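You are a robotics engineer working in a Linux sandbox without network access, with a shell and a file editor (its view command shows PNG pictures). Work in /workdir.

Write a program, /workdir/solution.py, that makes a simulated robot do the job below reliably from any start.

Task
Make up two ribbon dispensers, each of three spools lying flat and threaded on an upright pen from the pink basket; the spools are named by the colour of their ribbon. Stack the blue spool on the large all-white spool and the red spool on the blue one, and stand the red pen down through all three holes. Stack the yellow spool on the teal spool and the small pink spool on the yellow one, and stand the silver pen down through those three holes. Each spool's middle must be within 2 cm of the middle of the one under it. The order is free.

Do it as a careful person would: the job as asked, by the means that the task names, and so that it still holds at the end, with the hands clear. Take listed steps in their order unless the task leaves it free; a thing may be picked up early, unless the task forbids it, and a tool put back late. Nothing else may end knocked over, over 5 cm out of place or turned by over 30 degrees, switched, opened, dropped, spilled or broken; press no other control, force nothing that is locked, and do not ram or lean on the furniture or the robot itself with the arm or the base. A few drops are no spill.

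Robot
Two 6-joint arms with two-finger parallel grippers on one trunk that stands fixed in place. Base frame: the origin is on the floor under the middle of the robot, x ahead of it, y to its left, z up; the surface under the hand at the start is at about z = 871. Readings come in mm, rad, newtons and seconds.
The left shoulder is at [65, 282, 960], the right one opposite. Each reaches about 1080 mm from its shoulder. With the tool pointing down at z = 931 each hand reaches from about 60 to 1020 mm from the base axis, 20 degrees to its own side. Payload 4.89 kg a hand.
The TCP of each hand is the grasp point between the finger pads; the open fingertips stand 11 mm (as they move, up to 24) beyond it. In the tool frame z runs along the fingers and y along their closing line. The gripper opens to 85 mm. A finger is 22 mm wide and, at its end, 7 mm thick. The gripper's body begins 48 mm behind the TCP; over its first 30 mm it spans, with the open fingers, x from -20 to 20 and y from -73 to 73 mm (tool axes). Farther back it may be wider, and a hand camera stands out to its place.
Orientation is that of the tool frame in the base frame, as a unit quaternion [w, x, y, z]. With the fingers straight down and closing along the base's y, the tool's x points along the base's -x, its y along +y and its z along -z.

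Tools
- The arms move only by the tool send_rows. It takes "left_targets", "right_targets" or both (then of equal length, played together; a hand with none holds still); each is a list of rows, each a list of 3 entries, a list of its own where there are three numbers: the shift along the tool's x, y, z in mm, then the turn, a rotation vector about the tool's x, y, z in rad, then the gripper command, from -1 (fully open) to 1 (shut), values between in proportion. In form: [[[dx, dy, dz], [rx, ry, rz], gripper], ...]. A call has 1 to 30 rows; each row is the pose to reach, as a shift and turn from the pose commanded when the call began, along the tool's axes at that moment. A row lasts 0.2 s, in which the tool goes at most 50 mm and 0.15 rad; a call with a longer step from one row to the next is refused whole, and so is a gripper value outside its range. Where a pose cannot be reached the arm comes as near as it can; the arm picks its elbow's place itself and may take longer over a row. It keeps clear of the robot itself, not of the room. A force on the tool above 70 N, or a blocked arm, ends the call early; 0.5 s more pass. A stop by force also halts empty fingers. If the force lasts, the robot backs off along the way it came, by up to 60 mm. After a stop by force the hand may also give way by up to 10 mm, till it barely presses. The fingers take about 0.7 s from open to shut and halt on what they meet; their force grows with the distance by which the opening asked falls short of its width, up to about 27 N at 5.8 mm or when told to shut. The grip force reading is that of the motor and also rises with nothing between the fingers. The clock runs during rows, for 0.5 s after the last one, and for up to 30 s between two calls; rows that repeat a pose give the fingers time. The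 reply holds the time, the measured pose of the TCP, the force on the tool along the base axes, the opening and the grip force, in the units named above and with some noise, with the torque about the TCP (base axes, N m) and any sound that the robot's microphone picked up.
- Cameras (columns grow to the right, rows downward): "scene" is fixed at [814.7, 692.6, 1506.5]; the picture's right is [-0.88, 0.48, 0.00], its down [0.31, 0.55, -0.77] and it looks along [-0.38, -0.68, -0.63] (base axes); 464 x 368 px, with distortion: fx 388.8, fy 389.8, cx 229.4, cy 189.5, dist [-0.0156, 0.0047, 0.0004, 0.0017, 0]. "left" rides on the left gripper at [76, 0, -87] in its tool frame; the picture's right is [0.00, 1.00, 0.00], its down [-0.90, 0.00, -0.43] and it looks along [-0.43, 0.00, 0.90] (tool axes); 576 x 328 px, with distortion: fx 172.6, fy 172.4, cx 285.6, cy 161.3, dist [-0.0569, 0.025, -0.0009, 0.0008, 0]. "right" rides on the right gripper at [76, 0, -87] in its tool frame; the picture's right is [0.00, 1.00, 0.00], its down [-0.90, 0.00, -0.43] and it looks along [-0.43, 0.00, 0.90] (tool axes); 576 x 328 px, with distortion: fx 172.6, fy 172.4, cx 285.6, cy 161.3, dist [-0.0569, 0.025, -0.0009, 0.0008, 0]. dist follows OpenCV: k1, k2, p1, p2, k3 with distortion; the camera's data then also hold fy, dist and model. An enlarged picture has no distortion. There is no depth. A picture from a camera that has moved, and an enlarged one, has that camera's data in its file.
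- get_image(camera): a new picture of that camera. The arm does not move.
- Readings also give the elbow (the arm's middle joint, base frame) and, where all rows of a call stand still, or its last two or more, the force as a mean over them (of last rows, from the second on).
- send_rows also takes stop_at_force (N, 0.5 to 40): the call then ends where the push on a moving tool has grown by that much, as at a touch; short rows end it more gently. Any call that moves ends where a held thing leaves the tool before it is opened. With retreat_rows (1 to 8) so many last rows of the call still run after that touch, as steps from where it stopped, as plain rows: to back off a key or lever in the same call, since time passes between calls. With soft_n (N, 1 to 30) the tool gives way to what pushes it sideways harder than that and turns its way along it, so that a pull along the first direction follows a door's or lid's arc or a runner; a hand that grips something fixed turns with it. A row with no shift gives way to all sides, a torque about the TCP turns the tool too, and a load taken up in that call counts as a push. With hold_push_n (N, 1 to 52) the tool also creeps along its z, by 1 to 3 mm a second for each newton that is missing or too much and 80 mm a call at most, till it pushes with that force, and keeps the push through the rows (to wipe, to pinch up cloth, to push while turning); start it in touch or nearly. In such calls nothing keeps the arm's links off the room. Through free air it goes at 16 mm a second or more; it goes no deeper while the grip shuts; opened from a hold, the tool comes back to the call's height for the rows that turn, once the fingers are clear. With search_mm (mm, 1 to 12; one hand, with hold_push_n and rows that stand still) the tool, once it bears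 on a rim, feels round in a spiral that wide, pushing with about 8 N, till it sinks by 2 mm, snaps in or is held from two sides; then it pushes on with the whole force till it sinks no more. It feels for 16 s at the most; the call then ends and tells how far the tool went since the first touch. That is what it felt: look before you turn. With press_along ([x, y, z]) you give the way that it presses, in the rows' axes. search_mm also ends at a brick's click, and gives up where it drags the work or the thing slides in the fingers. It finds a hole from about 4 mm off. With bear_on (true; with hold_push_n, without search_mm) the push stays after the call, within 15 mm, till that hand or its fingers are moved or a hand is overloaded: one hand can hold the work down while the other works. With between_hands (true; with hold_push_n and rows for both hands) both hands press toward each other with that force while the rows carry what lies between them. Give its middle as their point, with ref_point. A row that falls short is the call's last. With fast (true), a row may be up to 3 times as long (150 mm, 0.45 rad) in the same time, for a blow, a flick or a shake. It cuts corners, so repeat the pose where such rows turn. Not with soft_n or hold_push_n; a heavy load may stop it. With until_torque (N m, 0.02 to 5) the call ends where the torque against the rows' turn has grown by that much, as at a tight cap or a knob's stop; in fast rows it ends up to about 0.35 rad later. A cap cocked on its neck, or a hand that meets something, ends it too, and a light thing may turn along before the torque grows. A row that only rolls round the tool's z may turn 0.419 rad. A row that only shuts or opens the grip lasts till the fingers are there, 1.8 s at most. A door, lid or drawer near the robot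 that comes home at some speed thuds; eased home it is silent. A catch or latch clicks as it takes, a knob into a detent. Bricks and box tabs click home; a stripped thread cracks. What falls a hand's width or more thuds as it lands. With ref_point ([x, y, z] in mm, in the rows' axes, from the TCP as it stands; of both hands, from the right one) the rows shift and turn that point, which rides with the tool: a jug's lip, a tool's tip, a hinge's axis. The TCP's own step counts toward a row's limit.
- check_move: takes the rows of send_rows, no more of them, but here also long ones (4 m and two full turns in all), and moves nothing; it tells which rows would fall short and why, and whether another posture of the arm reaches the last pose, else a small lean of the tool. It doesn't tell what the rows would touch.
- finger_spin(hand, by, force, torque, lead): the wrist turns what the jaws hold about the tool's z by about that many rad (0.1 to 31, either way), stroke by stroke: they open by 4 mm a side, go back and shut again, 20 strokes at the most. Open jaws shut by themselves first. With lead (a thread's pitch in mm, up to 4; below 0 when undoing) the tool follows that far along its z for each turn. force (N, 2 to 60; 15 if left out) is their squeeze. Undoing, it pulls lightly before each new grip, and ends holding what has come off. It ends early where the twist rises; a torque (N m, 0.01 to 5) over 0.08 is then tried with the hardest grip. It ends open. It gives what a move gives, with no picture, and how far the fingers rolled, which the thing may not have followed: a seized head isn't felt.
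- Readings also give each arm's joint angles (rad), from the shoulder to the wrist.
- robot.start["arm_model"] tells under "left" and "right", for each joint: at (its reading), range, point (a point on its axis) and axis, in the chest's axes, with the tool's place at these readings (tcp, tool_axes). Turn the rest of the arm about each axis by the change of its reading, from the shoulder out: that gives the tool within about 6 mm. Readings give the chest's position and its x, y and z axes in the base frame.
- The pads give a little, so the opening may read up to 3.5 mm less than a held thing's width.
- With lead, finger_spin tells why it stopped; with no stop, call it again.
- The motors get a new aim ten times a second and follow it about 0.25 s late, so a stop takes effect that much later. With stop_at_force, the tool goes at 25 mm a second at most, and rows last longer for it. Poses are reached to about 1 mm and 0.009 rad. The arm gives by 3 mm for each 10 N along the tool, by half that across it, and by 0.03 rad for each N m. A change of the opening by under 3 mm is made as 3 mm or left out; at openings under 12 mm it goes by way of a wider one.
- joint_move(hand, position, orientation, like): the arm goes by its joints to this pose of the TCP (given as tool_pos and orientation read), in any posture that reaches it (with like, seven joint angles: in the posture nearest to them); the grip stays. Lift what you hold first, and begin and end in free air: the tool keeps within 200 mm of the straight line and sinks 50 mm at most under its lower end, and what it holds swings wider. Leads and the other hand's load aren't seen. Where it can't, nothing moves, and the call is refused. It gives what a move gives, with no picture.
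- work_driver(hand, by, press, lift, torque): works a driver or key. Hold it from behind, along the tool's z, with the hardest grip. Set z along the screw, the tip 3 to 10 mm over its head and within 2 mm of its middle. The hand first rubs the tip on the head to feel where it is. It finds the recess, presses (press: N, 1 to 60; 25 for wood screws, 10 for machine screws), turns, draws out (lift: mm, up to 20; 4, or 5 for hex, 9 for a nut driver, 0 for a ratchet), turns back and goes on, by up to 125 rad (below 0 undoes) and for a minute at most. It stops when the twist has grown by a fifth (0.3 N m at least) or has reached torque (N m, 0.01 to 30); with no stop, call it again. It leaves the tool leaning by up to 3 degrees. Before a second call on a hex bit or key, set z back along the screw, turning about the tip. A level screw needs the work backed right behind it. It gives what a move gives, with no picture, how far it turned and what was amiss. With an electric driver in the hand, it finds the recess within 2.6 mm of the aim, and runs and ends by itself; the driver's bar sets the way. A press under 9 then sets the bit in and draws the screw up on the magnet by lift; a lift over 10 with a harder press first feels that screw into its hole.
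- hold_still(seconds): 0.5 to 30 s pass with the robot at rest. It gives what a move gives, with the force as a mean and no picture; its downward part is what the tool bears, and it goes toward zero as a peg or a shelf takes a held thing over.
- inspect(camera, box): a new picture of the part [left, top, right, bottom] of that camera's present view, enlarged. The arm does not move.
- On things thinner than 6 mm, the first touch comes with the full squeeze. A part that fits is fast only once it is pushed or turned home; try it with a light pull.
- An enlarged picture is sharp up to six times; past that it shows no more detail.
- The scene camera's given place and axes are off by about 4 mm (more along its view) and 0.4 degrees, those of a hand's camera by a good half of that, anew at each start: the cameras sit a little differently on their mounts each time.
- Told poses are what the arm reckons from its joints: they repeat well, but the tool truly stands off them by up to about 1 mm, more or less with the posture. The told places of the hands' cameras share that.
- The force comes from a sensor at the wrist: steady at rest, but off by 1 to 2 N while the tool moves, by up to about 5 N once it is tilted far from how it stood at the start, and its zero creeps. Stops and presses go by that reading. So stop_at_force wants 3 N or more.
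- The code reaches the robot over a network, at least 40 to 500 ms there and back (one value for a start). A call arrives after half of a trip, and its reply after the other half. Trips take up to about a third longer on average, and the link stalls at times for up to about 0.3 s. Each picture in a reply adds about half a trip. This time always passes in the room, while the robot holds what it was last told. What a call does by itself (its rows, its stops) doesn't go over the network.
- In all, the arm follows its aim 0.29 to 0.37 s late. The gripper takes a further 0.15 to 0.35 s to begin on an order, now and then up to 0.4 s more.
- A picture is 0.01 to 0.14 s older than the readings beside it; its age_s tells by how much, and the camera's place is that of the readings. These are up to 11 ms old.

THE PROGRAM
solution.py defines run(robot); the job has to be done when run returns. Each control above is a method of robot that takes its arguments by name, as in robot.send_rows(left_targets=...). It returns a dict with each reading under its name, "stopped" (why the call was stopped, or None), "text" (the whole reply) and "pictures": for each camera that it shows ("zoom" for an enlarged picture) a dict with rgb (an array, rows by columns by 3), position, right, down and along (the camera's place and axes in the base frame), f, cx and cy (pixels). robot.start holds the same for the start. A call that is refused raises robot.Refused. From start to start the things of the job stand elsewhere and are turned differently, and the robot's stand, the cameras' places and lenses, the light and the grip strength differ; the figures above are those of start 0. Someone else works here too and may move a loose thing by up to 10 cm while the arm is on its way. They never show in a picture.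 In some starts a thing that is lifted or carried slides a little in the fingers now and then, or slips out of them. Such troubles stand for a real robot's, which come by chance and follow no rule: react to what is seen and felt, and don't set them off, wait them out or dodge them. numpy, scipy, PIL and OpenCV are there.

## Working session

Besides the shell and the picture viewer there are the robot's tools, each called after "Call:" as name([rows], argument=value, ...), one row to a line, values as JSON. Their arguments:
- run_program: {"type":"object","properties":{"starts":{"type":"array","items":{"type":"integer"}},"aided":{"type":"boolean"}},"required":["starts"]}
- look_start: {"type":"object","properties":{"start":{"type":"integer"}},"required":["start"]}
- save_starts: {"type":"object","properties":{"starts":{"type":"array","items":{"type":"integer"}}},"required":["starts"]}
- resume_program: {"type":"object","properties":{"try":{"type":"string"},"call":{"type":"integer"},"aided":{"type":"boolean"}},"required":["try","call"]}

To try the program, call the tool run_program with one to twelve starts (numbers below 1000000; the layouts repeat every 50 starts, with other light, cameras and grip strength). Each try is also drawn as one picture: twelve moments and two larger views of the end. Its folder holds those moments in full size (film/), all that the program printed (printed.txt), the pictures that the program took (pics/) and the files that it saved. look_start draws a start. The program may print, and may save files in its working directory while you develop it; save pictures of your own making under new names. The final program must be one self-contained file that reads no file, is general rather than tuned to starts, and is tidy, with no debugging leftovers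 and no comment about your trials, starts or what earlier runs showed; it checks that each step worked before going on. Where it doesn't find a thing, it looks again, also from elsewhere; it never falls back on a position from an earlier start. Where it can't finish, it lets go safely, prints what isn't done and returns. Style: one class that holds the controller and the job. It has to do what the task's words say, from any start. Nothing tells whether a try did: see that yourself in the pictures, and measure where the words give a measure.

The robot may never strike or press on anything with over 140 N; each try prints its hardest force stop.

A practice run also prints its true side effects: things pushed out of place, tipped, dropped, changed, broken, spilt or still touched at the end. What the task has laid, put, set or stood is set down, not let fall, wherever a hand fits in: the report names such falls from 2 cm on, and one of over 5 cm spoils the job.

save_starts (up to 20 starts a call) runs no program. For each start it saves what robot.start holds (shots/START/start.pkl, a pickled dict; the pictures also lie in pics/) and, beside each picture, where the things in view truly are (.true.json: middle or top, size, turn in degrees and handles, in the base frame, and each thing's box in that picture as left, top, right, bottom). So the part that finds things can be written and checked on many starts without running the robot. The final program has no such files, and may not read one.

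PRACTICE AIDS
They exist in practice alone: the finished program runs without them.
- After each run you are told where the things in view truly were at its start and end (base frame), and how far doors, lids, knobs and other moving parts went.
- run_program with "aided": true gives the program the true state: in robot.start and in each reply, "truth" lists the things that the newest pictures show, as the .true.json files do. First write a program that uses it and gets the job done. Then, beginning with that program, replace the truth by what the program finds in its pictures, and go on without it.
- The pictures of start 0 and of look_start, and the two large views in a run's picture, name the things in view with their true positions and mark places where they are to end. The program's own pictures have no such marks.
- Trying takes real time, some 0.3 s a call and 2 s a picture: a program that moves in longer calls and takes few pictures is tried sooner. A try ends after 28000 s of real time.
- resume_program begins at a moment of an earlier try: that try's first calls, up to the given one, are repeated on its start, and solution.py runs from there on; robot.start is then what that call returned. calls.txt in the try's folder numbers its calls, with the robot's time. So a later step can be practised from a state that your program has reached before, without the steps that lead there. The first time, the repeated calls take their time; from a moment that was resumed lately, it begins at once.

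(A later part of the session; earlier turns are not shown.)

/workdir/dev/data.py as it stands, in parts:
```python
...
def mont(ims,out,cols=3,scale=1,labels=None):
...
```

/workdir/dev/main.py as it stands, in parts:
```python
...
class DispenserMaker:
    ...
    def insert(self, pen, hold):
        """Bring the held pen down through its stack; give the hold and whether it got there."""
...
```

Call:
run_program(starts=[30,31,32,33,34,35,36,37,38,39,40,41])

```text
start 30: the program ran to its end; ended at 385 s after 174 calls; force stops 0; side effects: none; picture: runs/020_start30/film.png
truly, at the start (base frame, mm): ribbon spool middle [802.0, 321.0, 881.0], turned -91.0 degrees; ribbon spool middle [687.0, 208.0, 896.0], turned -77.0 degrees; ribbon spool middle [562.0, 307.0, 878.0], turned -33.0 degrees; ribbon spool middle [690.0, 300.0, 881.0], turned -90.0 degrees; ribbon spool middle [820.0, 160.0, 893.0], turned -90.0 degrees; ribbon spool middle [600.0, 116.0, 883.0], turned -105.0 degrees; pen middle [731.0, -346.0, 952.0], turned -98.0 degrees; pen middle [732.0, -282.0, 947.0], turned -91.0 degrees; glue stick cap middle [622.0, -280.0, 967.0], turned -90.0 degrees; glue stick middle [622.0, -280.0, 915.0], turned -90.0 degrees; lipstick case middle [628.0, -193.0, 882.0], turned -96.0 degrees; pattern packet middle [660.0, -492.0, 1111.0], turned -76.0 degrees; wristwatch middle [598.0, -139.0, 877.0], turned -82.0 degrees; bag of foam balls middle [650.0, -513.0, 1162.0], turned -90.0 degrees; magazine middle [641.0, -517.0, 1105.0], turned -88.0 degrees; magazine middle [641.0, -519.0, 1099.0], turned -94.0 degrees
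truly, at the end (base frame, mm): ribbon spool middle [687.0, 210.0, 931.0], turned -90.0 degrees; ribbon spool middle [687.0, 208.0, 896.0], turned -76.0 degrees; ribbon spool middle [686.0, 212.0, 948.0], turned -33.0 degrees; ribbon spool middle [819.0, 160.0, 926.0], turned -90.0 degrees; ribbon spool middle [820.0, 160.0, 893.0], turned -90.0 degrees; ribbon spool middle [818.0, 158.0, 948.0], turned -106.0 degrees; pen middle [816.0, 158.0, 956.0], turned -69.0 degrees; pen middle [686.0, 213.0, 946.0], turned -68.0 degrees; glue stick cap middle [622.0, -280.0, 967.0], turned -90.0 degrees; bag of foam balls middle [650.0, -513.0, 1162.0], turned -90.0 degrees; pattern packet middle [660.0, -492.0, 1111.0], turned -76.0 degrees; magazine middle [641.0, -517.0, 1105.0], turned -88.0 degrees; magazine middle [641.0, -519.0, 1099.0], turned -94.0 degrees; magazine middle [641.0, -527.0, 1091.0], turned -94.0 degrees; book middle [637.0, -527.0, 1069.0], turned -90.0 degrees; magazine middle [645.0, -507.0, 1048.0], turned -94.0 degrees

start 31: the program ran to its end; ended at 336 s after 174 calls; force stops 0; side effects: none; picture: runs/020_start31/film.png
truly, at the start (base frame, mm): ribbon spool middle [799.0, 299.0, 881.0], turned -131.0 degrees; ribbon spool middle [680.0, 190.0, 896.0], turned -90.0 degrees; ribbon spool middle [555.0, 319.0, 878.0], turned -176.0 degrees; ribbon spool middle [662.0, 281.0, 881.0], turned -69.0 degrees; ribbon spool middle [868.0, 137.0, 893.0], turned 88.0 degrees; ribbon spool middle [555.0, 160.0, 883.0], turned -90.0 degrees; pen middle [731.0, -346.0, 952.0], turned -98.0 degrees; pen middle [732.0, -282.0, 947.0], turned -91.0 degrees; glue stick cap middle [622.0, -280.0, 967.0], turned -90.0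 degrees; wristwatch middle [598.0, -139.0, 877.0], turned -82.0 degrees; key middle [679.0, 52.0, 876.0], turned -50.0 degrees; wired bead ring middle [719.0, 101.0, 877.0], turned -70.0 degrees; wired bead ring middle [626.0, -35.0, 877.0], turned -90.0 degrees; glue stick middle [622.0, -280.0, 915.0], turned -90.0 degrees; lipstick case middle [628.0, -193.0, 882.0], turned -96.0 degrees; key middle [661.0, 2.0, 876.0], turned -70.0 degrees
truly, at the end (base frame, mm): ribbon spool middle [681.0, 190.0, 931.0], turned -130.0 degrees; ribbon spool middle [680.0, 190.0, 896.0], turned -90.0 degrees; ribbon spool middle [681.0, 190.0, 948.0], turned 176.0 degrees; ribbon spool middle [868.0, 137.0, 926.0], turned -70.0 degrees; ribbon spool middle [868.0, 137.0, 893.0], turned 88.0 degrees; ribbon spool middle [869.0, 137.0, 948.0], turned -82.0 degrees; pen middle [869.0, 136.0, 956.0], turned -80.0 degrees; pen middle [681.0, 190.0, 946.0], turned -71.0 degrees; glue stick cap middle [622.0, -280.0, 967.0], turned -90.0 degrees; bag of foam balls middle [650.0, -513.0, 1162.0], turned -90.0 degrees; pattern packet middle [660.0, -492.0, 1111.0], turned -76.0 degrees; magazine middle [641.0, -517.0, 1105.0], turned -88.0 degrees; magazine middle [641.0, -519.0, 1099.0], turned -94.0 degrees; magazine middle [641.0, -527.0, 1091.0], turned -94.0 degrees; book middle [637.0, -527.0, 1069.0], turned -90.0 degrees; magazine middle [645.0, -507.0, 1048.0], turned -94.0 degrees

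start 32: the program ran to its end; ended at 370 s after 196 calls; force stops 0; side effects: none; picture: runs/020_start32/film.png
truly, at the start (base frame, mm): ribbon spool middle [860.0, 290.0, 881.0], turned -90.0 degrees; ribbon spool middle [721.0, 216.0, 896.0], turned 4.0 degrees; ribbon spool middle [634.0, 311.0, 878.0], turned 5.0 degrees; ribbon spool middle [740.0, 300.0, 881.0], turned -90.0 degrees; ribbon spool middle [859.0, 149.0, 893.0], turned -99.0 degrees; ribbon spool middle [656.0, 102.0, 883.0], turned 95.0 degrees; pen middle [781.0, -346.0, 952.0], turned -98.0 degrees; pen middle [782.0, -282.0, 947.0], turned -91.0 degrees; glue stick cap middle [672.0, -280.0, 967.0], turned -90.0 degrees; wristwatch middle [648.0, -139.0, 877.0], turned -82.0 degrees; glue stick middle [672.0, -280.0, 915.0], turned -90.0 degrees; lipstick case middle [678.0, -193.0, 882.0], turned -96.0 degrees; wired bead ring middle [676.0, -35.0, 877.0], turned -90.0 degrees; key middle [729.0, 52.0, 876.0], turned -50.0 degrees; wired bead ring middle [769.0, 101.0, 877.0], turned -70.0 degrees; clasp box middle [787.0, -80.0, 928.0], turned -75.0 degrees
truly, at the end (base frame, mm): ribbon spool middle [656.0, 196.0, 931.0], turned -82.0 degrees; ribbon spool middle [655.0, 196.0, 896.0], turned 7.0 degrees; ribbon spool middle [656.0, 198.0, 948.0], turned 6.0 degrees; ribbon spool middle [858.0, 148.0, 926.0], turned -90.0 degrees; ribbon spool middle [859.0, 149.0, 893.0], turned -99.0 degrees; ribbon spool middle [858.0, 147.0, 948.0], turned 95.0 degrees; pen middle [861.0, 146.0, 956.0], turned -67.0 degrees; pen middle [662.0, 203.0, 946.0], turned -48.0 degrees; glue stick cap middle [672.0, -280.0, 967.0], turned -90.0 degrees; bag of foam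 balls middle [700.0, -513.0, 1162.0], turned -90.0 degrees; pattern packet middle [710.0, -492.0, 1111.0], turned -76.0 degrees; magazine middle [691.0, -517.0, 1105.0], turned -88.0 degrees; magazine middle [691.0, -519.0, 1099.0], turned -94.0 degrees; magazine middle [691.0, -527.0, 1091.0], turned -94.0 degrees; book middle [687.0, -527.0, 1069.0], turned -90.0 degrees; magazine middle [696.0, -507.0, 1048.0], turned -94.0 degrees

start 33: the program ran to its end; ended at 342 s after 174 calls; force stops 0; side effects: none; picture: runs/020_start33/film.png
truly, at the start (base frame, mm): ribbon spool middle [805.0, 263.0, 881.0], turned -119.0 degrees; ribbon spool middle [681.0, 203.0, 896.0], turned -37.0 degrees; ribbon spool middle [558.0, 273.0, 878.0], turned -61.0 degrees; ribbon spool middle [668.0, 309.0, 881.0], turned 56.0 degrees; ribbon spool middle [812.0, 147.0, 893.0], turned 2.0 degrees; ribbon spool middle [568.0, 40.0, 883.0], turned 0.0 degrees; pen middle [731.0, -346.0, 952.0], turned -98.0 degrees; pen middle [732.0, -282.0, 947.0], turned -91.0 degrees; glue stick cap middle [622.0, -280.0, 967.0], turned -90.0 degrees; wristwatch middle [598.0, -139.0, 877.0], turned -82.0 degrees; key middle [679.0, 52.0, 876.0], turned -50.0 degrees; glue stick middle [622.0, -280.0, 915.0], turned -90.0 degrees; lipstick case middle [628.0, -193.0, 882.0], turned -96.0 degrees; wired bead ring middle [719.0, 101.0, 877.0], turned -70.0 degrees; key middle [661.0, 2.0, 876.0], turned -70.0 degrees; wired bead ring middle [626.0, -35.0, 877.0], turned -90.0 degrees
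truly, at the end (base frame, mm): ribbon spool middle [682.0, 203.0, 931.0], turned -118.0 degrees; ribbon spool middle [681.0, 203.0, 896.0], turned -37.0 degrees; ribbon spool middle [681.0, 203.0, 948.0], turned -55.0 degrees; ribbon spool middle [812.0, 147.0, 926.0], turned 57.0 degrees; ribbon spool middle [812.0, 147.0, 893.0], turned 2.0 degrees; ribbon spool middle [813.0, 147.0, 948.0], turned -1.0 degrees; pen middle [812.0, 148.0, 956.0], turned -81.0 degrees; pen middle [682.0, 204.0, 946.0], turned -79.0 degrees; glue stick cap middle [622.0, -280.0, 967.0], turned -90.0 degrees; bag of foam balls middle [650.0, -513.0, 1162.0], turned -90.0 degrees; pattern packet middle [660.0, -492.0, 1111.0], turned -76.0 degrees; magazine middle [641.0, -517.0, 1105.0], turned -88.0 degrees; magazine middle [641.0, -519.0, 1099.0], turned -94.0 degrees; magazine middle [641.0, -527.0, 1091.0], turned -94.0 degrees; book middle [637.0, -527.0, 1069.0], turned -90.0 degrees; magazine middle [645.0, -507.0, 1048.0], turned -94.0 degrees

start 34: the program ran to its end; ended at 405 s after 173 calls; force stops 0; side effects: none; picture: runs/020_start34/film.png
truly, at the start (base frame, mm): ribbon spool middle [838.0, 315.0, 881.0], turned -18.0 degrees; ribbon spool middle [730.0, 190.0, 896.0], turned -90.0 degrees; ribbon spool middle [612.0, 273.0, 878.0], turned -47.0 degrees; ribbon spool middle [725.0, 316.0, 881.0], turned -45.0 degrees; ribbon spool middle [870.0, 160.0, 893.0], turned -90.0 degrees; ribbon spool middle [626.0, 149.0, 883.0], turned 146.0 degrees; pen middle [781.0, -346.0, 952.0], turned -98.0 degrees; pen middle [782.0, -282.0, 947.0], turned -91.0 degrees; glue stick cap middle [672.0, -280.0, 967.0], turned -90.0 degrees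; glue stick middle [672.0, -280.0, 915.0], turned -90.0 degrees; wristwatch middle [648.0, -139.0, 877.0], turned -82.0 degrees; lipstick case middle [678.0, -193.0, 882.0], turned -96.0 degrees; bag of foam balls middle [700.0, -513.0, 1162.0], turned -90.0 degrees; pattern packet middle [710.0, -492.0, 1111.0], turned -76.0 degrees; magazine middle [691.0, -517.0, 1105.0], turned -88.0 degrees; magazine middle [691.0, -519.0, 1099.0], turned -94.0 degrees
truly, at the end (base frame, mm): ribbon spool middle [730.0, 191.0, 931.0], turned -18.0 degrees; ribbon spool middle [730.0, 190.0, 896.0], turned -90.0 degrees; ribbon spool middle [730.0, 193.0, 948.0], turned -46.0 degrees; ribbon spool middle [870.0, 162.0, 926.0], turned -45.0 degrees; ribbon spool middle [870.0, 160.0, 893.0], turned -90.0 degrees; ribbon spool middle [869.0, 161.0, 948.0], turned 147.0 degrees; pen middle [868.0, 162.0, 956.0], turned -78.0 degrees; pen middle [731.0, 195.0, 946.0], turned -71.0 degrees; glue stick cap middle [672.0, -280.0, 967.0], turned -90.0 degrees; bag of foam balls middle [700.0, -513.0, 1162.0], turned -90.0 degrees; pattern packet middle [710.0, -492.0, 1111.0], turned -76.0 degrees; magazine middle [691.0, -517.0, 1105.0], turned -88.0 degrees; magazine middle [691.0, -519.0, 1099.0], turned -94.0 degrees; magazine middle [691.0, -527.0, 1091.0], turned -94.0 degrees; book middle [687.0, -527.0, 1069.0], turned -90.0 degrees; magazine middle [696.0, -507.0, 1048.0], turned -94.0 degrees

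start 35: the program ran to its end; ended at 371 s after 174 calls; force stops 0; side effects: none; picture: runs/020_start35/film.png
truly, at the start (base frame, mm): ribbon spool middle [832.0, 264.0, 881.0], turned 14.0 degrees; ribbon spool middle [730.0, 190.0, 896.0], turned -90.0 degrees; ribbon spool middle [617.0, 312.0, 878.0], turned 82.0 degrees; ribbon spool middle [740.0, 300.0, 881.0], turned -90.0 degrees; ribbon spool middle [870.0, 160.0, 893.0], turned -90.0 degrees; ribbon spool middle [608.0, 94.0, 883.0], turned 159.0 degrees; pen middle [781.0, -346.0, 952.0], turned -98.0 degrees; pen middle [782.0, -282.0, 947.0], turned -91.0 degrees; glue stick cap middle [672.0, -280.0, 967.0], turned -90.0 degrees; bag of foam balls middle [700.0, -513.0, 1162.0], turned -90.0 degrees; pattern packet middle [710.0, -492.0, 1111.0], turned -76.0 degrees; magazine middle [691.0, -517.0, 1105.0], turned -88.0 degrees; magazine middle [691.0, -519.0, 1099.0], turned -94.0 degrees; glue stick middle [672.0, -280.0, 915.0], turned -90.0 degrees; magazine middle [691.0, -527.0, 1091.0], turned -94.0 degrees; magazine middle [695.0, -507.0, 1048.0], turned -94.0 degrees
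truly, at the end (base frame, mm): ribbon spool middle [730.0, 190.0, 931.0], turned 15.0 degrees; ribbon spool middle [730.0, 190.0, 896.0], turned -90.0 degrees; ribbon spool middle [731.0, 191.0, 948.0], turned 83.0 degrees; ribbon spool middle [870.0, 159.0, 926.0], turned -89.0 degrees; ribbon spool middle [870.0, 160.0, 893.0], turned -90.0 degrees; ribbon spool middle [869.0, 160.0, 948.0], turned 166.0 degrees; pen middle [869.0, 159.0, 956.0], turned -80.0 degrees; pen middle [731.0, 191.0, 946.0], turned -79.0 degrees; glue stick cap middle [672.0, -280.0, 967.0], turned -90.0 degrees; bag of foam balls middle [700.0, -513.0, 1162.0], turned -90.0 degrees; pattern packet middle [710.0, -492.0, 1111.0], turned -76.0 degrees; magazine middle [691.0, -517.0, 1105.0], turned -88.0 degrees; magazine middle [691.0, -519.0, 1099.0], turned -94.0 degrees; magazine middle [691.0, -527.0, 1091.0], turned -94.0 degrees; book middle [687.0, -527.0, 1069.0], turned -90.0 degrees; magazine middle [695.0, -507.0, 1048.0], turned -94.0 degrees

start 36: the program ran to its end; ended at 339 s after 174 calls; force stops 0; side effects: none; picture: runs/020_start36/film.png
truly, at the start (base frame, mm): ribbon spool middle [749.0, 295.0, 881.0], turned 74.0 degrees; ribbon spool middle [617.0, 198.0, 896.0], turned -1.0 degrees; ribbon spool middle [510.0, 306.0, 878.0], turned -158.0 degrees; ribbon spool middle [640.0, 300.0, 881.0], turned -90.0 degrees; ribbon spool middle [770.0, 160.0, 893.0], turned -90.0 degrees; ribbon spool middle [520.0, 97.0, 883.0], turned 79.0 degrees; pen middle [681.0, -346.0, 952.0], turned -98.0 degrees; pen middle [682.0, -282.0, 947.0], turned -91.0 degrees; glue stick cap middle [572.0, -280.0, 967.0], turned -90.0 degrees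; pattern packet middle [610.0, -492.0, 1111.0], turned -76.0 degrees; bag of foam balls middle [600.0, -513.0, 1162.0], turned -90.0 degrees; glue stick middle [572.0, -280.0, 915.0], turned -90.0 degrees; button jar lid middle [788.0, -285.0, 1050.0], turned -90.0 degrees; magazine middle [591.0, -517.0, 1105.0], turned -88.0 degrees; magazine middle [591.0, -519.0, 1099.0], turned -94.0 degrees; lipstick case middle [578.0, -193.0, 882.0], turned -96.0 degrees
truly, at the end (base frame, mm): ribbon spool middle [617.0, 198.0, 931.0], turned 74.0 degrees; ribbon spool middle [617.0, 198.0, 896.0], turned -1.0 degrees; ribbon spool middle [616.0, 199.0, 948.0], turned -156.0 degrees; ribbon spool middle [770.0, 160.0, 926.0], turned -85.0 degrees; ribbon spool middle [770.0, 160.0, 893.0], turned -90.0 degrees; ribbon spool middle [771.0, 159.0, 948.0], turned 79.0 degrees; pen middle [770.0, 159.0, 956.0], turned -77.0 degrees; pen middle [616.0, 198.0, 946.0], turned -80.0 degrees; bag of foam balls middle [600.0, -513.0, 1162.0], turned -90.0 degrees; glue stick cap middle [572.0, -280.0, 967.0], turned -90.0 degrees; pattern packet middle [610.0, -492.0, 1111.0], turned -76.0 degrees; magazine middle [591.0, -517.0, 1105.0], turned -88.0 degrees; magazine middle [591.0, -519.0, 1099.0], turned -94.0 degrees; magazine middle [591.0, -527.0, 1091.0], turned -94.0 degrees; book middle [587.0, -527.0, 1069.0], turned -90.0 degrees; magazine middle [595.0, -507.0, 1048.0], turned -94.0 degrees

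start 37: the program ran to its end; ended at 398 s after 180 calls; force stops 0; side effects: none; picture: runs/020_start37/film.png
truly, at the start (base frame, mm): ribbon spool middle [756.0, 313.0, 881.0], turned -87.0 degrees; ribbon spool middle [647.0, 228.0, 896.0], turned 14.0 degrees; ribbon spool middle [531.0, 302.0, 878.0], turned 71.0 degrees; ribbon spool middle [647.0, 318.0, 881.0], turned -90.0 degrees; ribbon spool middle [759.0, 191.0, 894.0], turned 121.0 degrees; ribbon spool middle [557.0, 100.0, 883.0], turned -100.0 degrees; pen middle [681.0, -346.0, 952.0], turned -98.0 degrees; pen middle [682.0, -282.0, 947.0], turned -91.0 degrees; glue stick cap middle [572.0, -280.0, 967.0], turned -90.0 degrees; wired bead ring middle [669.0, 101.0, 877.0], turned -70.0 degrees; wristwatch middle [548.0, -139.0, 877.0], turned -82.0 degrees; key middle [629.0, 52.0, 876.0], turned -50.0 degrees; lipstick case middle [578.0, -193.0, 882.0], turned -96.0 degrees; glue stick middle [572.0, -280.0, 915.0], turned -90.0 degrees; wired bead ring middle [576.0, -35.0, 877.0], turned -90.0 degrees; clasp box middle [687.0, -80.0, 928.0], turned -75.0 degrees
truly, at the end (base frame, mm): ribbon spool middle [594.0, 197.0, 931.0], turned -88.0 degrees; ribbon spool middle [593.0, 197.0, 896.0], turned 14.0 degrees; ribbon spool middle [595.0, 197.0, 948.0], turned 70.0 degrees; ribbon spool middle [759.0, 191.0, 926.0], turned -86.0 degrees; ribbon spool middle [759.0, 191.0, 894.0], turned 121.0 degrees; ribbon spool middle [760.0, 192.0, 948.0], turned -100.0 degrees; pen middle [760.0, 192.0, 956.0], turned -82.0 degrees; pen middle [594.0, 197.0, 946.0], turned -80.0 degrees; bag of foam balls middle [600.0, -513.0, 1162.0], turned -90.0 degrees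; glue stick cap middle [572.0, -280.0, 967.0], turned -90.0 degrees; pattern packet middle [610.0, -492.0, 1111.0], turned -76.0 degrees; magazine middle [591.0, -517.0, 1105.0], turned -88.0 degrees; magazine middle [591.0, -519.0, 1099.0], turned -94.0 degrees; magazine middle [591.0, -527.0, 1091.0], turned -94.0 degrees; book middle [587.0, -527.0, 1069.0], turned -90.0 degrees; magazine middle [596.0, -507.0, 1048.0], turned -94.0 degrees

start 38: the program ran to its end; ended at 357 s after 182 calls; force stops 0; side effects: none; picture: runs/020_start38/film.png
truly, at the start (base frame, mm): ribbon spool middle [753.0, 298.0, 881.0], turned -21.0 degrees; ribbon spool middle [630.0, 190.0, 896.0], turned -90.0 degrees; ribbon spool middle [513.0, 310.0, 878.0], turned 83.0 degrees; ribbon spool middle [652.0, 327.0, 881.0], turned -94.0 degrees; ribbon spool middle [797.0, 150.0, 893.0], turned -109.0 degrees; ribbon spool middle [513.0, 137.0, 883.0], turned 124.0 degrees; pen middle [681.0, -346.0, 952.0], turned -98.0 degrees; pen middle [682.0, -282.0, 947.0], turned -91.0 degrees; glue stick cap middle [572.0, -280.0, 967.0], turned -90.0 degrees; glue stick middle [572.0, -280.0, 915.0], turned -90.0 degrees; lipstick case middle [578.0, -193.0, 882.0], turned -96.0 degrees; wristwatch middle [548.0, -139.0, 877.0], turned -82.0 degrees; pink pen basket middle [645.0, -290.0, 900.0], turned -92.0 degrees; button jar lid middle [788.0, -285.0, 1050.0], turned -90.0 degrees; pattern packet middle [610.0, -492.0, 1111.0], turned -76.0 degrees; clasp box middle [686.0, -80.0, 928.0], turned -75.0 degrees
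truly, at the end (base frame, mm): ribbon spool middle [630.0, 190.0, 931.0], turned -20.0 degrees; ribbon spool middle [630.0, 190.0, 896.0], turned -90.0 degrees; ribbon spool middle [630.0, 189.0, 948.0], turned 82.0 degrees; ribbon spool middle [797.0, 149.0, 926.0], turned -93.0 degrees; ribbon spool middle [797.0, 150.0, 893.0], turned -109.0 degrees; ribbon spool middle [800.0, 149.0, 948.0], turned 125.0 degrees; pen middle [799.0, 149.0, 956.0], turned -63.0 degrees; pen middle [630.0, 188.0, 946.0], turned -67.0 degrees; bag of foam balls middle [600.0, -513.0, 1162.0], turned -90.0 degrees; glue stick cap middle [572.0, -280.0, 967.0], turned -90.0 degrees; pattern packet middle [610.0, -492.0, 1111.0], turned -76.0 degrees; magazine middle [591.0, -517.0, 1105.0], turned -88.0 degrees; magazine middle [591.0, -519.0, 1099.0], turned -94.0 degrees; magazine middle [591.0, -527.0, 1091.0], turned -94.0 degrees; book middle [587.0, -527.0, 1069.0], turned -90.0 degrees; magazine middle [595.0, -507.0, 1048.0], turned -94.0 degrees

start 39: the program ran to its end; ended at 346 s after 174 calls; force stops 0; side effects: none; picture: runs/020_start39/film.png
truly, at the start (base frame, mm): ribbon spool middle [810.0, 290.0, 881.0], turned -90.0 degrees; ribbon spool middle [680.0, 190.0, 896.0], turned -90.0 degrees; ribbon spool middle [576.0, 307.0, 878.0], turned -98.0 degrees; ribbon spool middle [707.0, 288.0, 881.0], turned 139.0 degrees; ribbon spool middle [855.0, 149.0, 893.0], turned 165.0 degrees; ribbon spool middle [570.0, 109.0, 883.0], turned -23.0 degrees; pen middle [731.0, -346.0, 952.0], turned -98.0 degrees; pen middle [732.0, -282.0, 947.0], turned -91.0 degrees; glue stick cap middle [622.0, -280.0, 967.0], turned -90.0 degrees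; pattern packet middle [660.0, -492.0, 1111.0], turned -76.0 degrees; bag of foam balls middle [650.0, -513.0, 1162.0], turned -90.0 degrees; glue stick middle [622.0, -280.0, 915.0], turned -90.0 degrees; magazine middle [641.0, -517.0, 1105.0], turned -88.0 degrees; magazine middle [641.0, -519.0, 1099.0], turned -94.0 degrees; magazine middle [641.0, -527.0, 1091.0], turned -94.0 degrees; magazine middle [645.0, -507.0, 1048.0], turned -94.0 degrees
truly, at the end (base frame, mm): ribbon spool middle [681.0, 189.0, 931.0], turned -89.0 degrees; ribbon spool middle [680.0, 190.0, 896.0], turned -90.0 degrees; ribbon spool middle [682.0, 188.0, 948.0], turned -98.0 degrees; ribbon spool middle [856.0, 149.0, 926.0], turned 138.0 degrees; ribbon spool middle [855.0, 149.0, 893.0], turned 165.0 degrees; ribbon spool middle [858.0, 149.0, 948.0], turned -23.0 degrees; pen middle [857.0, 149.0, 956.0], turned -68.0 degrees; pen middle [680.0, 189.0, 946.0], turned -83.0 degrees; glue stick cap middle [622.0, -280.0, 967.0], turned -90.0 degrees; bag of foam balls middle [650.0, -513.0, 1162.0], turned -90.0 degrees; pattern packet middle [660.0, -492.0, 1111.0], turned -76.0 degrees; magazine middle [641.0, -517.0, 1105.0], turned -88.0 degrees; magazine middle [641.0, -519.0, 1099.0], turned -94.0 degrees; magazine middle [641.0, -527.0, 1091.0], turned -94.0 degrees; book middle [637.0, -527.0, 1069.0], turned -90.0 degrees; magazine middle [645.0, -507.0, 1048.0], turned -94.0 degrees

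start 40: the program ran to its end; ended at 357 s after 175 calls; force stops 0; side effects: none; picture: runs/020_start40/film.png
truly, at the start (base frame, mm): ribbon spool middle [860.0, 290.0, 881.0], turned -90.0 degrees; ribbon spool middle [746.0, 202.0, 896.0], turned -114.0 degrees; ribbon spool middle [620.0, 280.0, 878.0], turned -90.0 degrees; ribbon spool middle [714.0, 333.0, 881.0], turned -81.0 degrees; ribbon spool middle [889.0, 154.0, 893.0], turned -101.0 degrees; ribbon spool middle [598.0, 104.0, 883.0], turned 145.0 degrees; pen middle [781.0, -346.0, 952.0], turned -98.0 degrees; pen middle [782.0, -282.0, 947.0], turned -91.0 degrees; glue stick cap middle [672.0, -280.0, 967.0], turned -90.0 degrees; wristwatch middle [648.0, -139.0, 877.0], turned -82.0 degrees; glue stick middle [672.0, -280.0, 915.0], turned -90.0 degrees; key middle [729.0, 52.0, 876.0], turned -50.0 degrees; lipstick case middle [678.0, -193.0, 882.0], turned -96.0 degrees; wired bead ring middle [769.0, 101.0, 877.0], turned -70.0 degrees; key middle [711.0, 2.0, 876.0], turned -70.0 degrees; wired bead ring middle [676.0, -35.0, 877.0], turned -90.0 degrees
truly, at the end (base frame, mm): ribbon spool middle [746.0, 202.0, 931.0], turned -89.0 degrees; ribbon spool middle [746.0, 202.0, 896.0], turned -114.0 degrees; ribbon spool middle [746.0, 203.0, 948.0], turned -89.0 degrees; ribbon spool middle [888.0, 154.0, 926.0], turned -81.0 degrees; ribbon spool middle [889.0, 154.0, 893.0], turned -101.0 degrees; ribbon spool middle [888.0, 154.0, 948.0], turned 144.0 degrees; pen middle [888.0, 155.0, 956.0], turned -68.0 degrees; pen middle [745.0, 207.0, 946.0], turned -79.0 degrees; glue stick cap middle [672.0, -280.0, 967.0], turned -90.0 degrees; bag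 of foam balls middle [700.0, -513.0, 1162.0], turned -90.0 degrees; pattern packet middle [710.0, -492.0, 1111.0], turned -76.0 degrees; magazine middle [691.0, -517.0, 1105.0], turned -88.0 degrees; magazine middle [691.0, -519.0, 1099.0], turned -94.0 degrees; magazine middle [691.0, -527.0, 1091.0], turned -94.0 degrees; book middle [687.0, -527.0, 1069.0], turned -90.0 degrees; magazine middle [695.0, -507.0, 1048.0], turned -94.0 degrees

start 41: the program ran to its end; ended at 346 s after 174 calls; force stops 0; side effects: none; picture: runs/020_start41/film.png
truly, at the start (base frame, mm): ribbon spool middle [810.0, 340.0, 881.0], turned -90.0 degrees; ribbon spool middle [680.0, 240.0, 896.0], turned -90.0 degrees; ribbon spool middle [550.0, 271.0, 878.0], turned -85.0 degrees; ribbon spool middle [686.0, 361.0, 881.0], turned -57.0 degrees; ribbon spool middle [820.0, 210.0, 893.0], turned -90.0 degrees; ribbon spool middle [579.0, 152.0, 883.0], turned -140.0 degrees; pen middle [731.0, -296.0, 952.0], turned -98.0 degrees; pen middle [732.0, -232.0, 947.0], turned -91.0 degrees; glue stick cap middle [622.0, -230.0, 967.0], turned -90.0 degrees; glue stick middle [622.0, -230.0, 915.0], turned -90.0 degrees; wristwatch middle [598.0, -89.0, 877.0], turned -82.0 degrees; lipstick case middle [628.0, -143.0, 882.0], turned -96.0 degrees; wired bead ring middle [626.0, 15.0, 877.0], turned -90.0 degrees; pattern packet middle [660.0, -442.0, 1111.0], turned -76.0 degrees; clasp box middle [737.0, -30.0, 928.0], turned -75.0 degrees; pink pen basket middle [695.0, -240.0, 900.0], turned -92.0 degrees
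truly, at the end (base frame, mm): ribbon spool middle [681.0, 241.0, 931.0], turned -91.0 degrees; ribbon spool middle [680.0, 240.0, 896.0], turned -90.0 degrees; ribbon spool middle [681.0, 242.0, 948.0], turned -84.0 degrees; ribbon spool middle [821.0, 211.0, 926.0], turned -57.0 degrees; ribbon spool middle [820.0, 210.0, 893.0], turned -90.0 degrees; ribbon spool middle [820.0, 211.0, 948.0], turned -140.0 degrees; pen middle [819.0, 210.0, 956.0], turned -70.0 degrees; pen middle [682.0, 242.0, 946.0], turned -68.0 degrees; bag of foam balls middle [650.0, -463.0, 1162.0], turned -90.0 degrees; pattern packet middle [660.0, -442.0, 1111.0], turned -76.0 degrees; magazine middle [641.0, -467.0, 1105.0], turned -88.0 degrees; magazine middle [641.0, -469.0, 1099.0], turned -94.0 degrees; magazine middle [641.0, -477.0, 1091.0], turned -94.0 degrees; book middle [637.0, -477.0, 1069.0], turned -90.0 degrees; glue stick cap middle [622.0, -230.0, 967.0], turned -90.0 degrees; magazine middle [646.0, -457.0, 1048.0], turned -94.0 degrees
```

```bash
cd /workdir; for s in $(seq 30 41); do echo "$s: printed=$(wc -c < runs/020_start$s/printed.txt) left=$(grep -c 'left the tool' runs/020_start$s/calls.txt) thud=$(grep -ci 'thud' runs/020_start$s/calls.txt)"; done; sed -n 20,24p runs/020_start32/calls.txt | cut -c1-200; ls runs/020_start32/film runs/020_start32/pics | head -40
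```

```text
30: printed=0 left=0 thud=0
31: printed=0 left=0 thud=0
32: printed=0 left=0 thud=0
33: printed=0 left=0 thud=0
34: printed=0 left=0 thud=0
35: printed=0 left=0 thud=0
36: printed=0 left=0 thud=0
37: printed=0 left=0 thud=0
38: printed=0 left=0 thud=0
39: printed=0 left=0 thud=0
40: printed=0 left=0 thud=0
41: printed=0 left=0 thud=0
20 45.7 s send_rows
21 45.8 s inspect
22 47.5 s send_rows
23 49.1 s send_rows
24 51.3 s send_rows
runs/020_start32/film:
00_0s.png
01_24s.png
02_51s.png
03_70s.png
04_90s.png
05_117s.png
06_140s.png
07_177s.png
08_212s.png
09_253s.png
10_318s.png
11_370s.png

runs/020_start32/pics:
000_left.json
000_left.png
000_right.json
000_right.png
000_scene.json
000_scene.png
003_left.json
003_left.png
006_zoom.json
006_zoom.png
008_zoom.json
008_zoom.png
011_zoom.json
011_zoom.png
015_zoom.json
015_zoom.png
017_zoom.json
017_zoom.png
020_zoom.json
020_zoom.png
024_left.json
024_left.png
026_zoom.json
026_zoom.png
033_zoom.json
```

View /workdir/runs/020_start32/film.png

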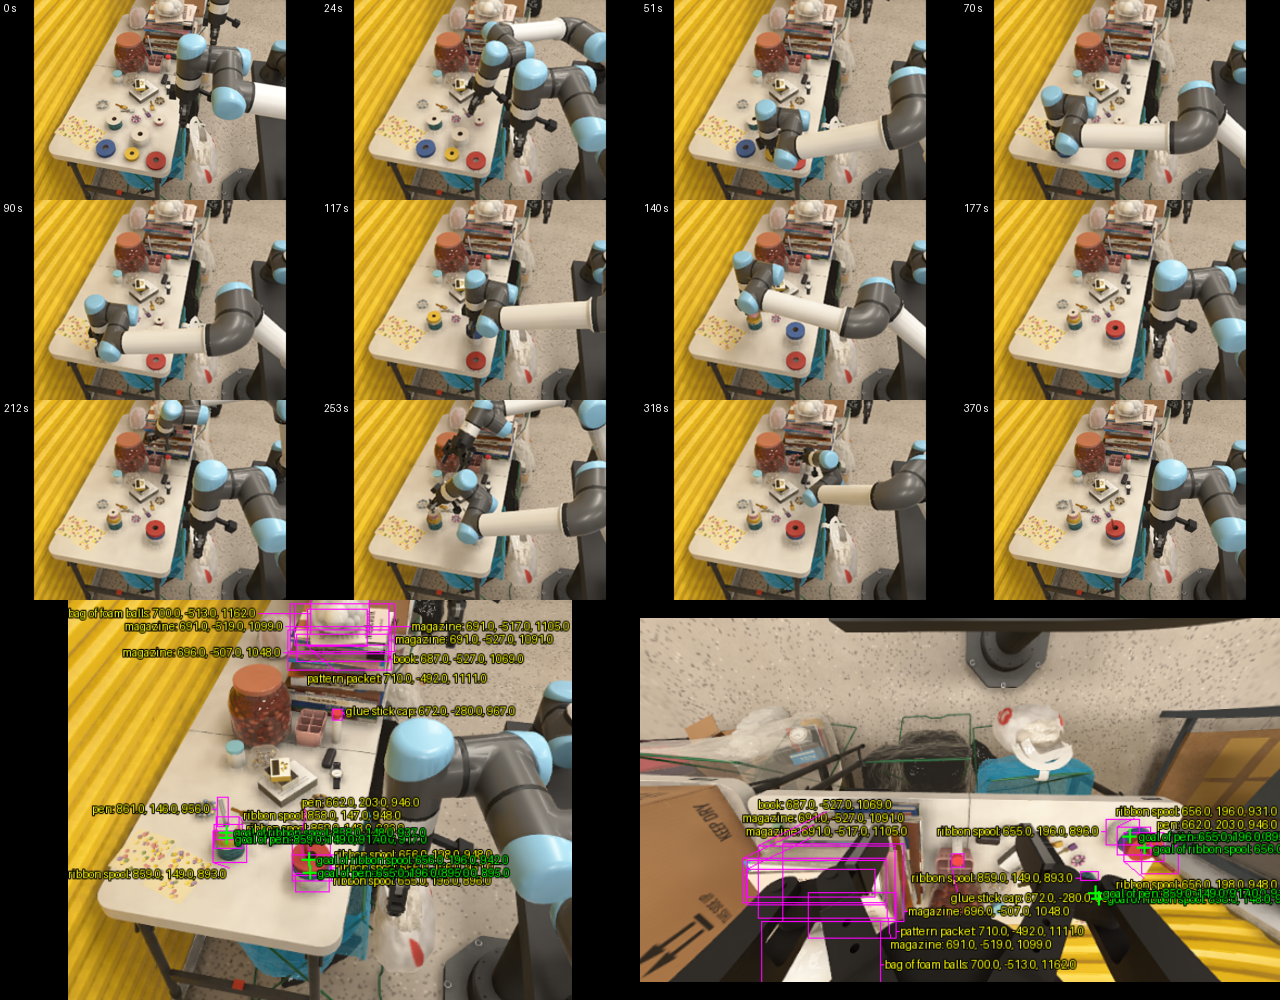

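```bash
cd /workdir; cat > tmp/fin.py <<'E'
import sys,glob; sys.path.insert(0,'/workdir/dev')
from data import mont
import cv2,numpy as np
def load(f,w=315):
    m=cv2.imread(f)[...,::-1]; return cv2.resize(m,(w,int(w*0.57)),interpolation=cv2.INTER_AREA)
def crop(f):
    m=cv2.imread(f)[...,::-1]; h,w=m.shape[:2]; return cv2.resize(m[:,w//2-h//2:w//2+h//2],(210,210),interpolation=cv2.INTER_AREA)
ims=[];lab=[]
for r in sorted(glob.glob('/workdir/runs/%s_*'%sys.argv[1])):
    F=sorted(glob.glob(r+'/pics/*.png'))
    for f in (F[-3],F[-1]): ims.append(crop(f)); lab.append(r.split('start')[1])
mont(ims,'/workdir/tmp/v.png',6,1,lab)
for s in sys.argv[2:]:
    F=[f for f in sorted(glob.glob('/workdir/runs/%s_start%s/pics/*.png'%(sys.argv[1],s))) if int(f.split('/')[-1][:3])>20][:24]
    mont([load(f) for f in F],'/workdir/tmp/v%s.png'%s,4,1,[s+':'+f.split('/')[-1][:3] for f in F])
E
dev/py tmp/fin.py 020 32 37 38
```

```text
(no output)
```

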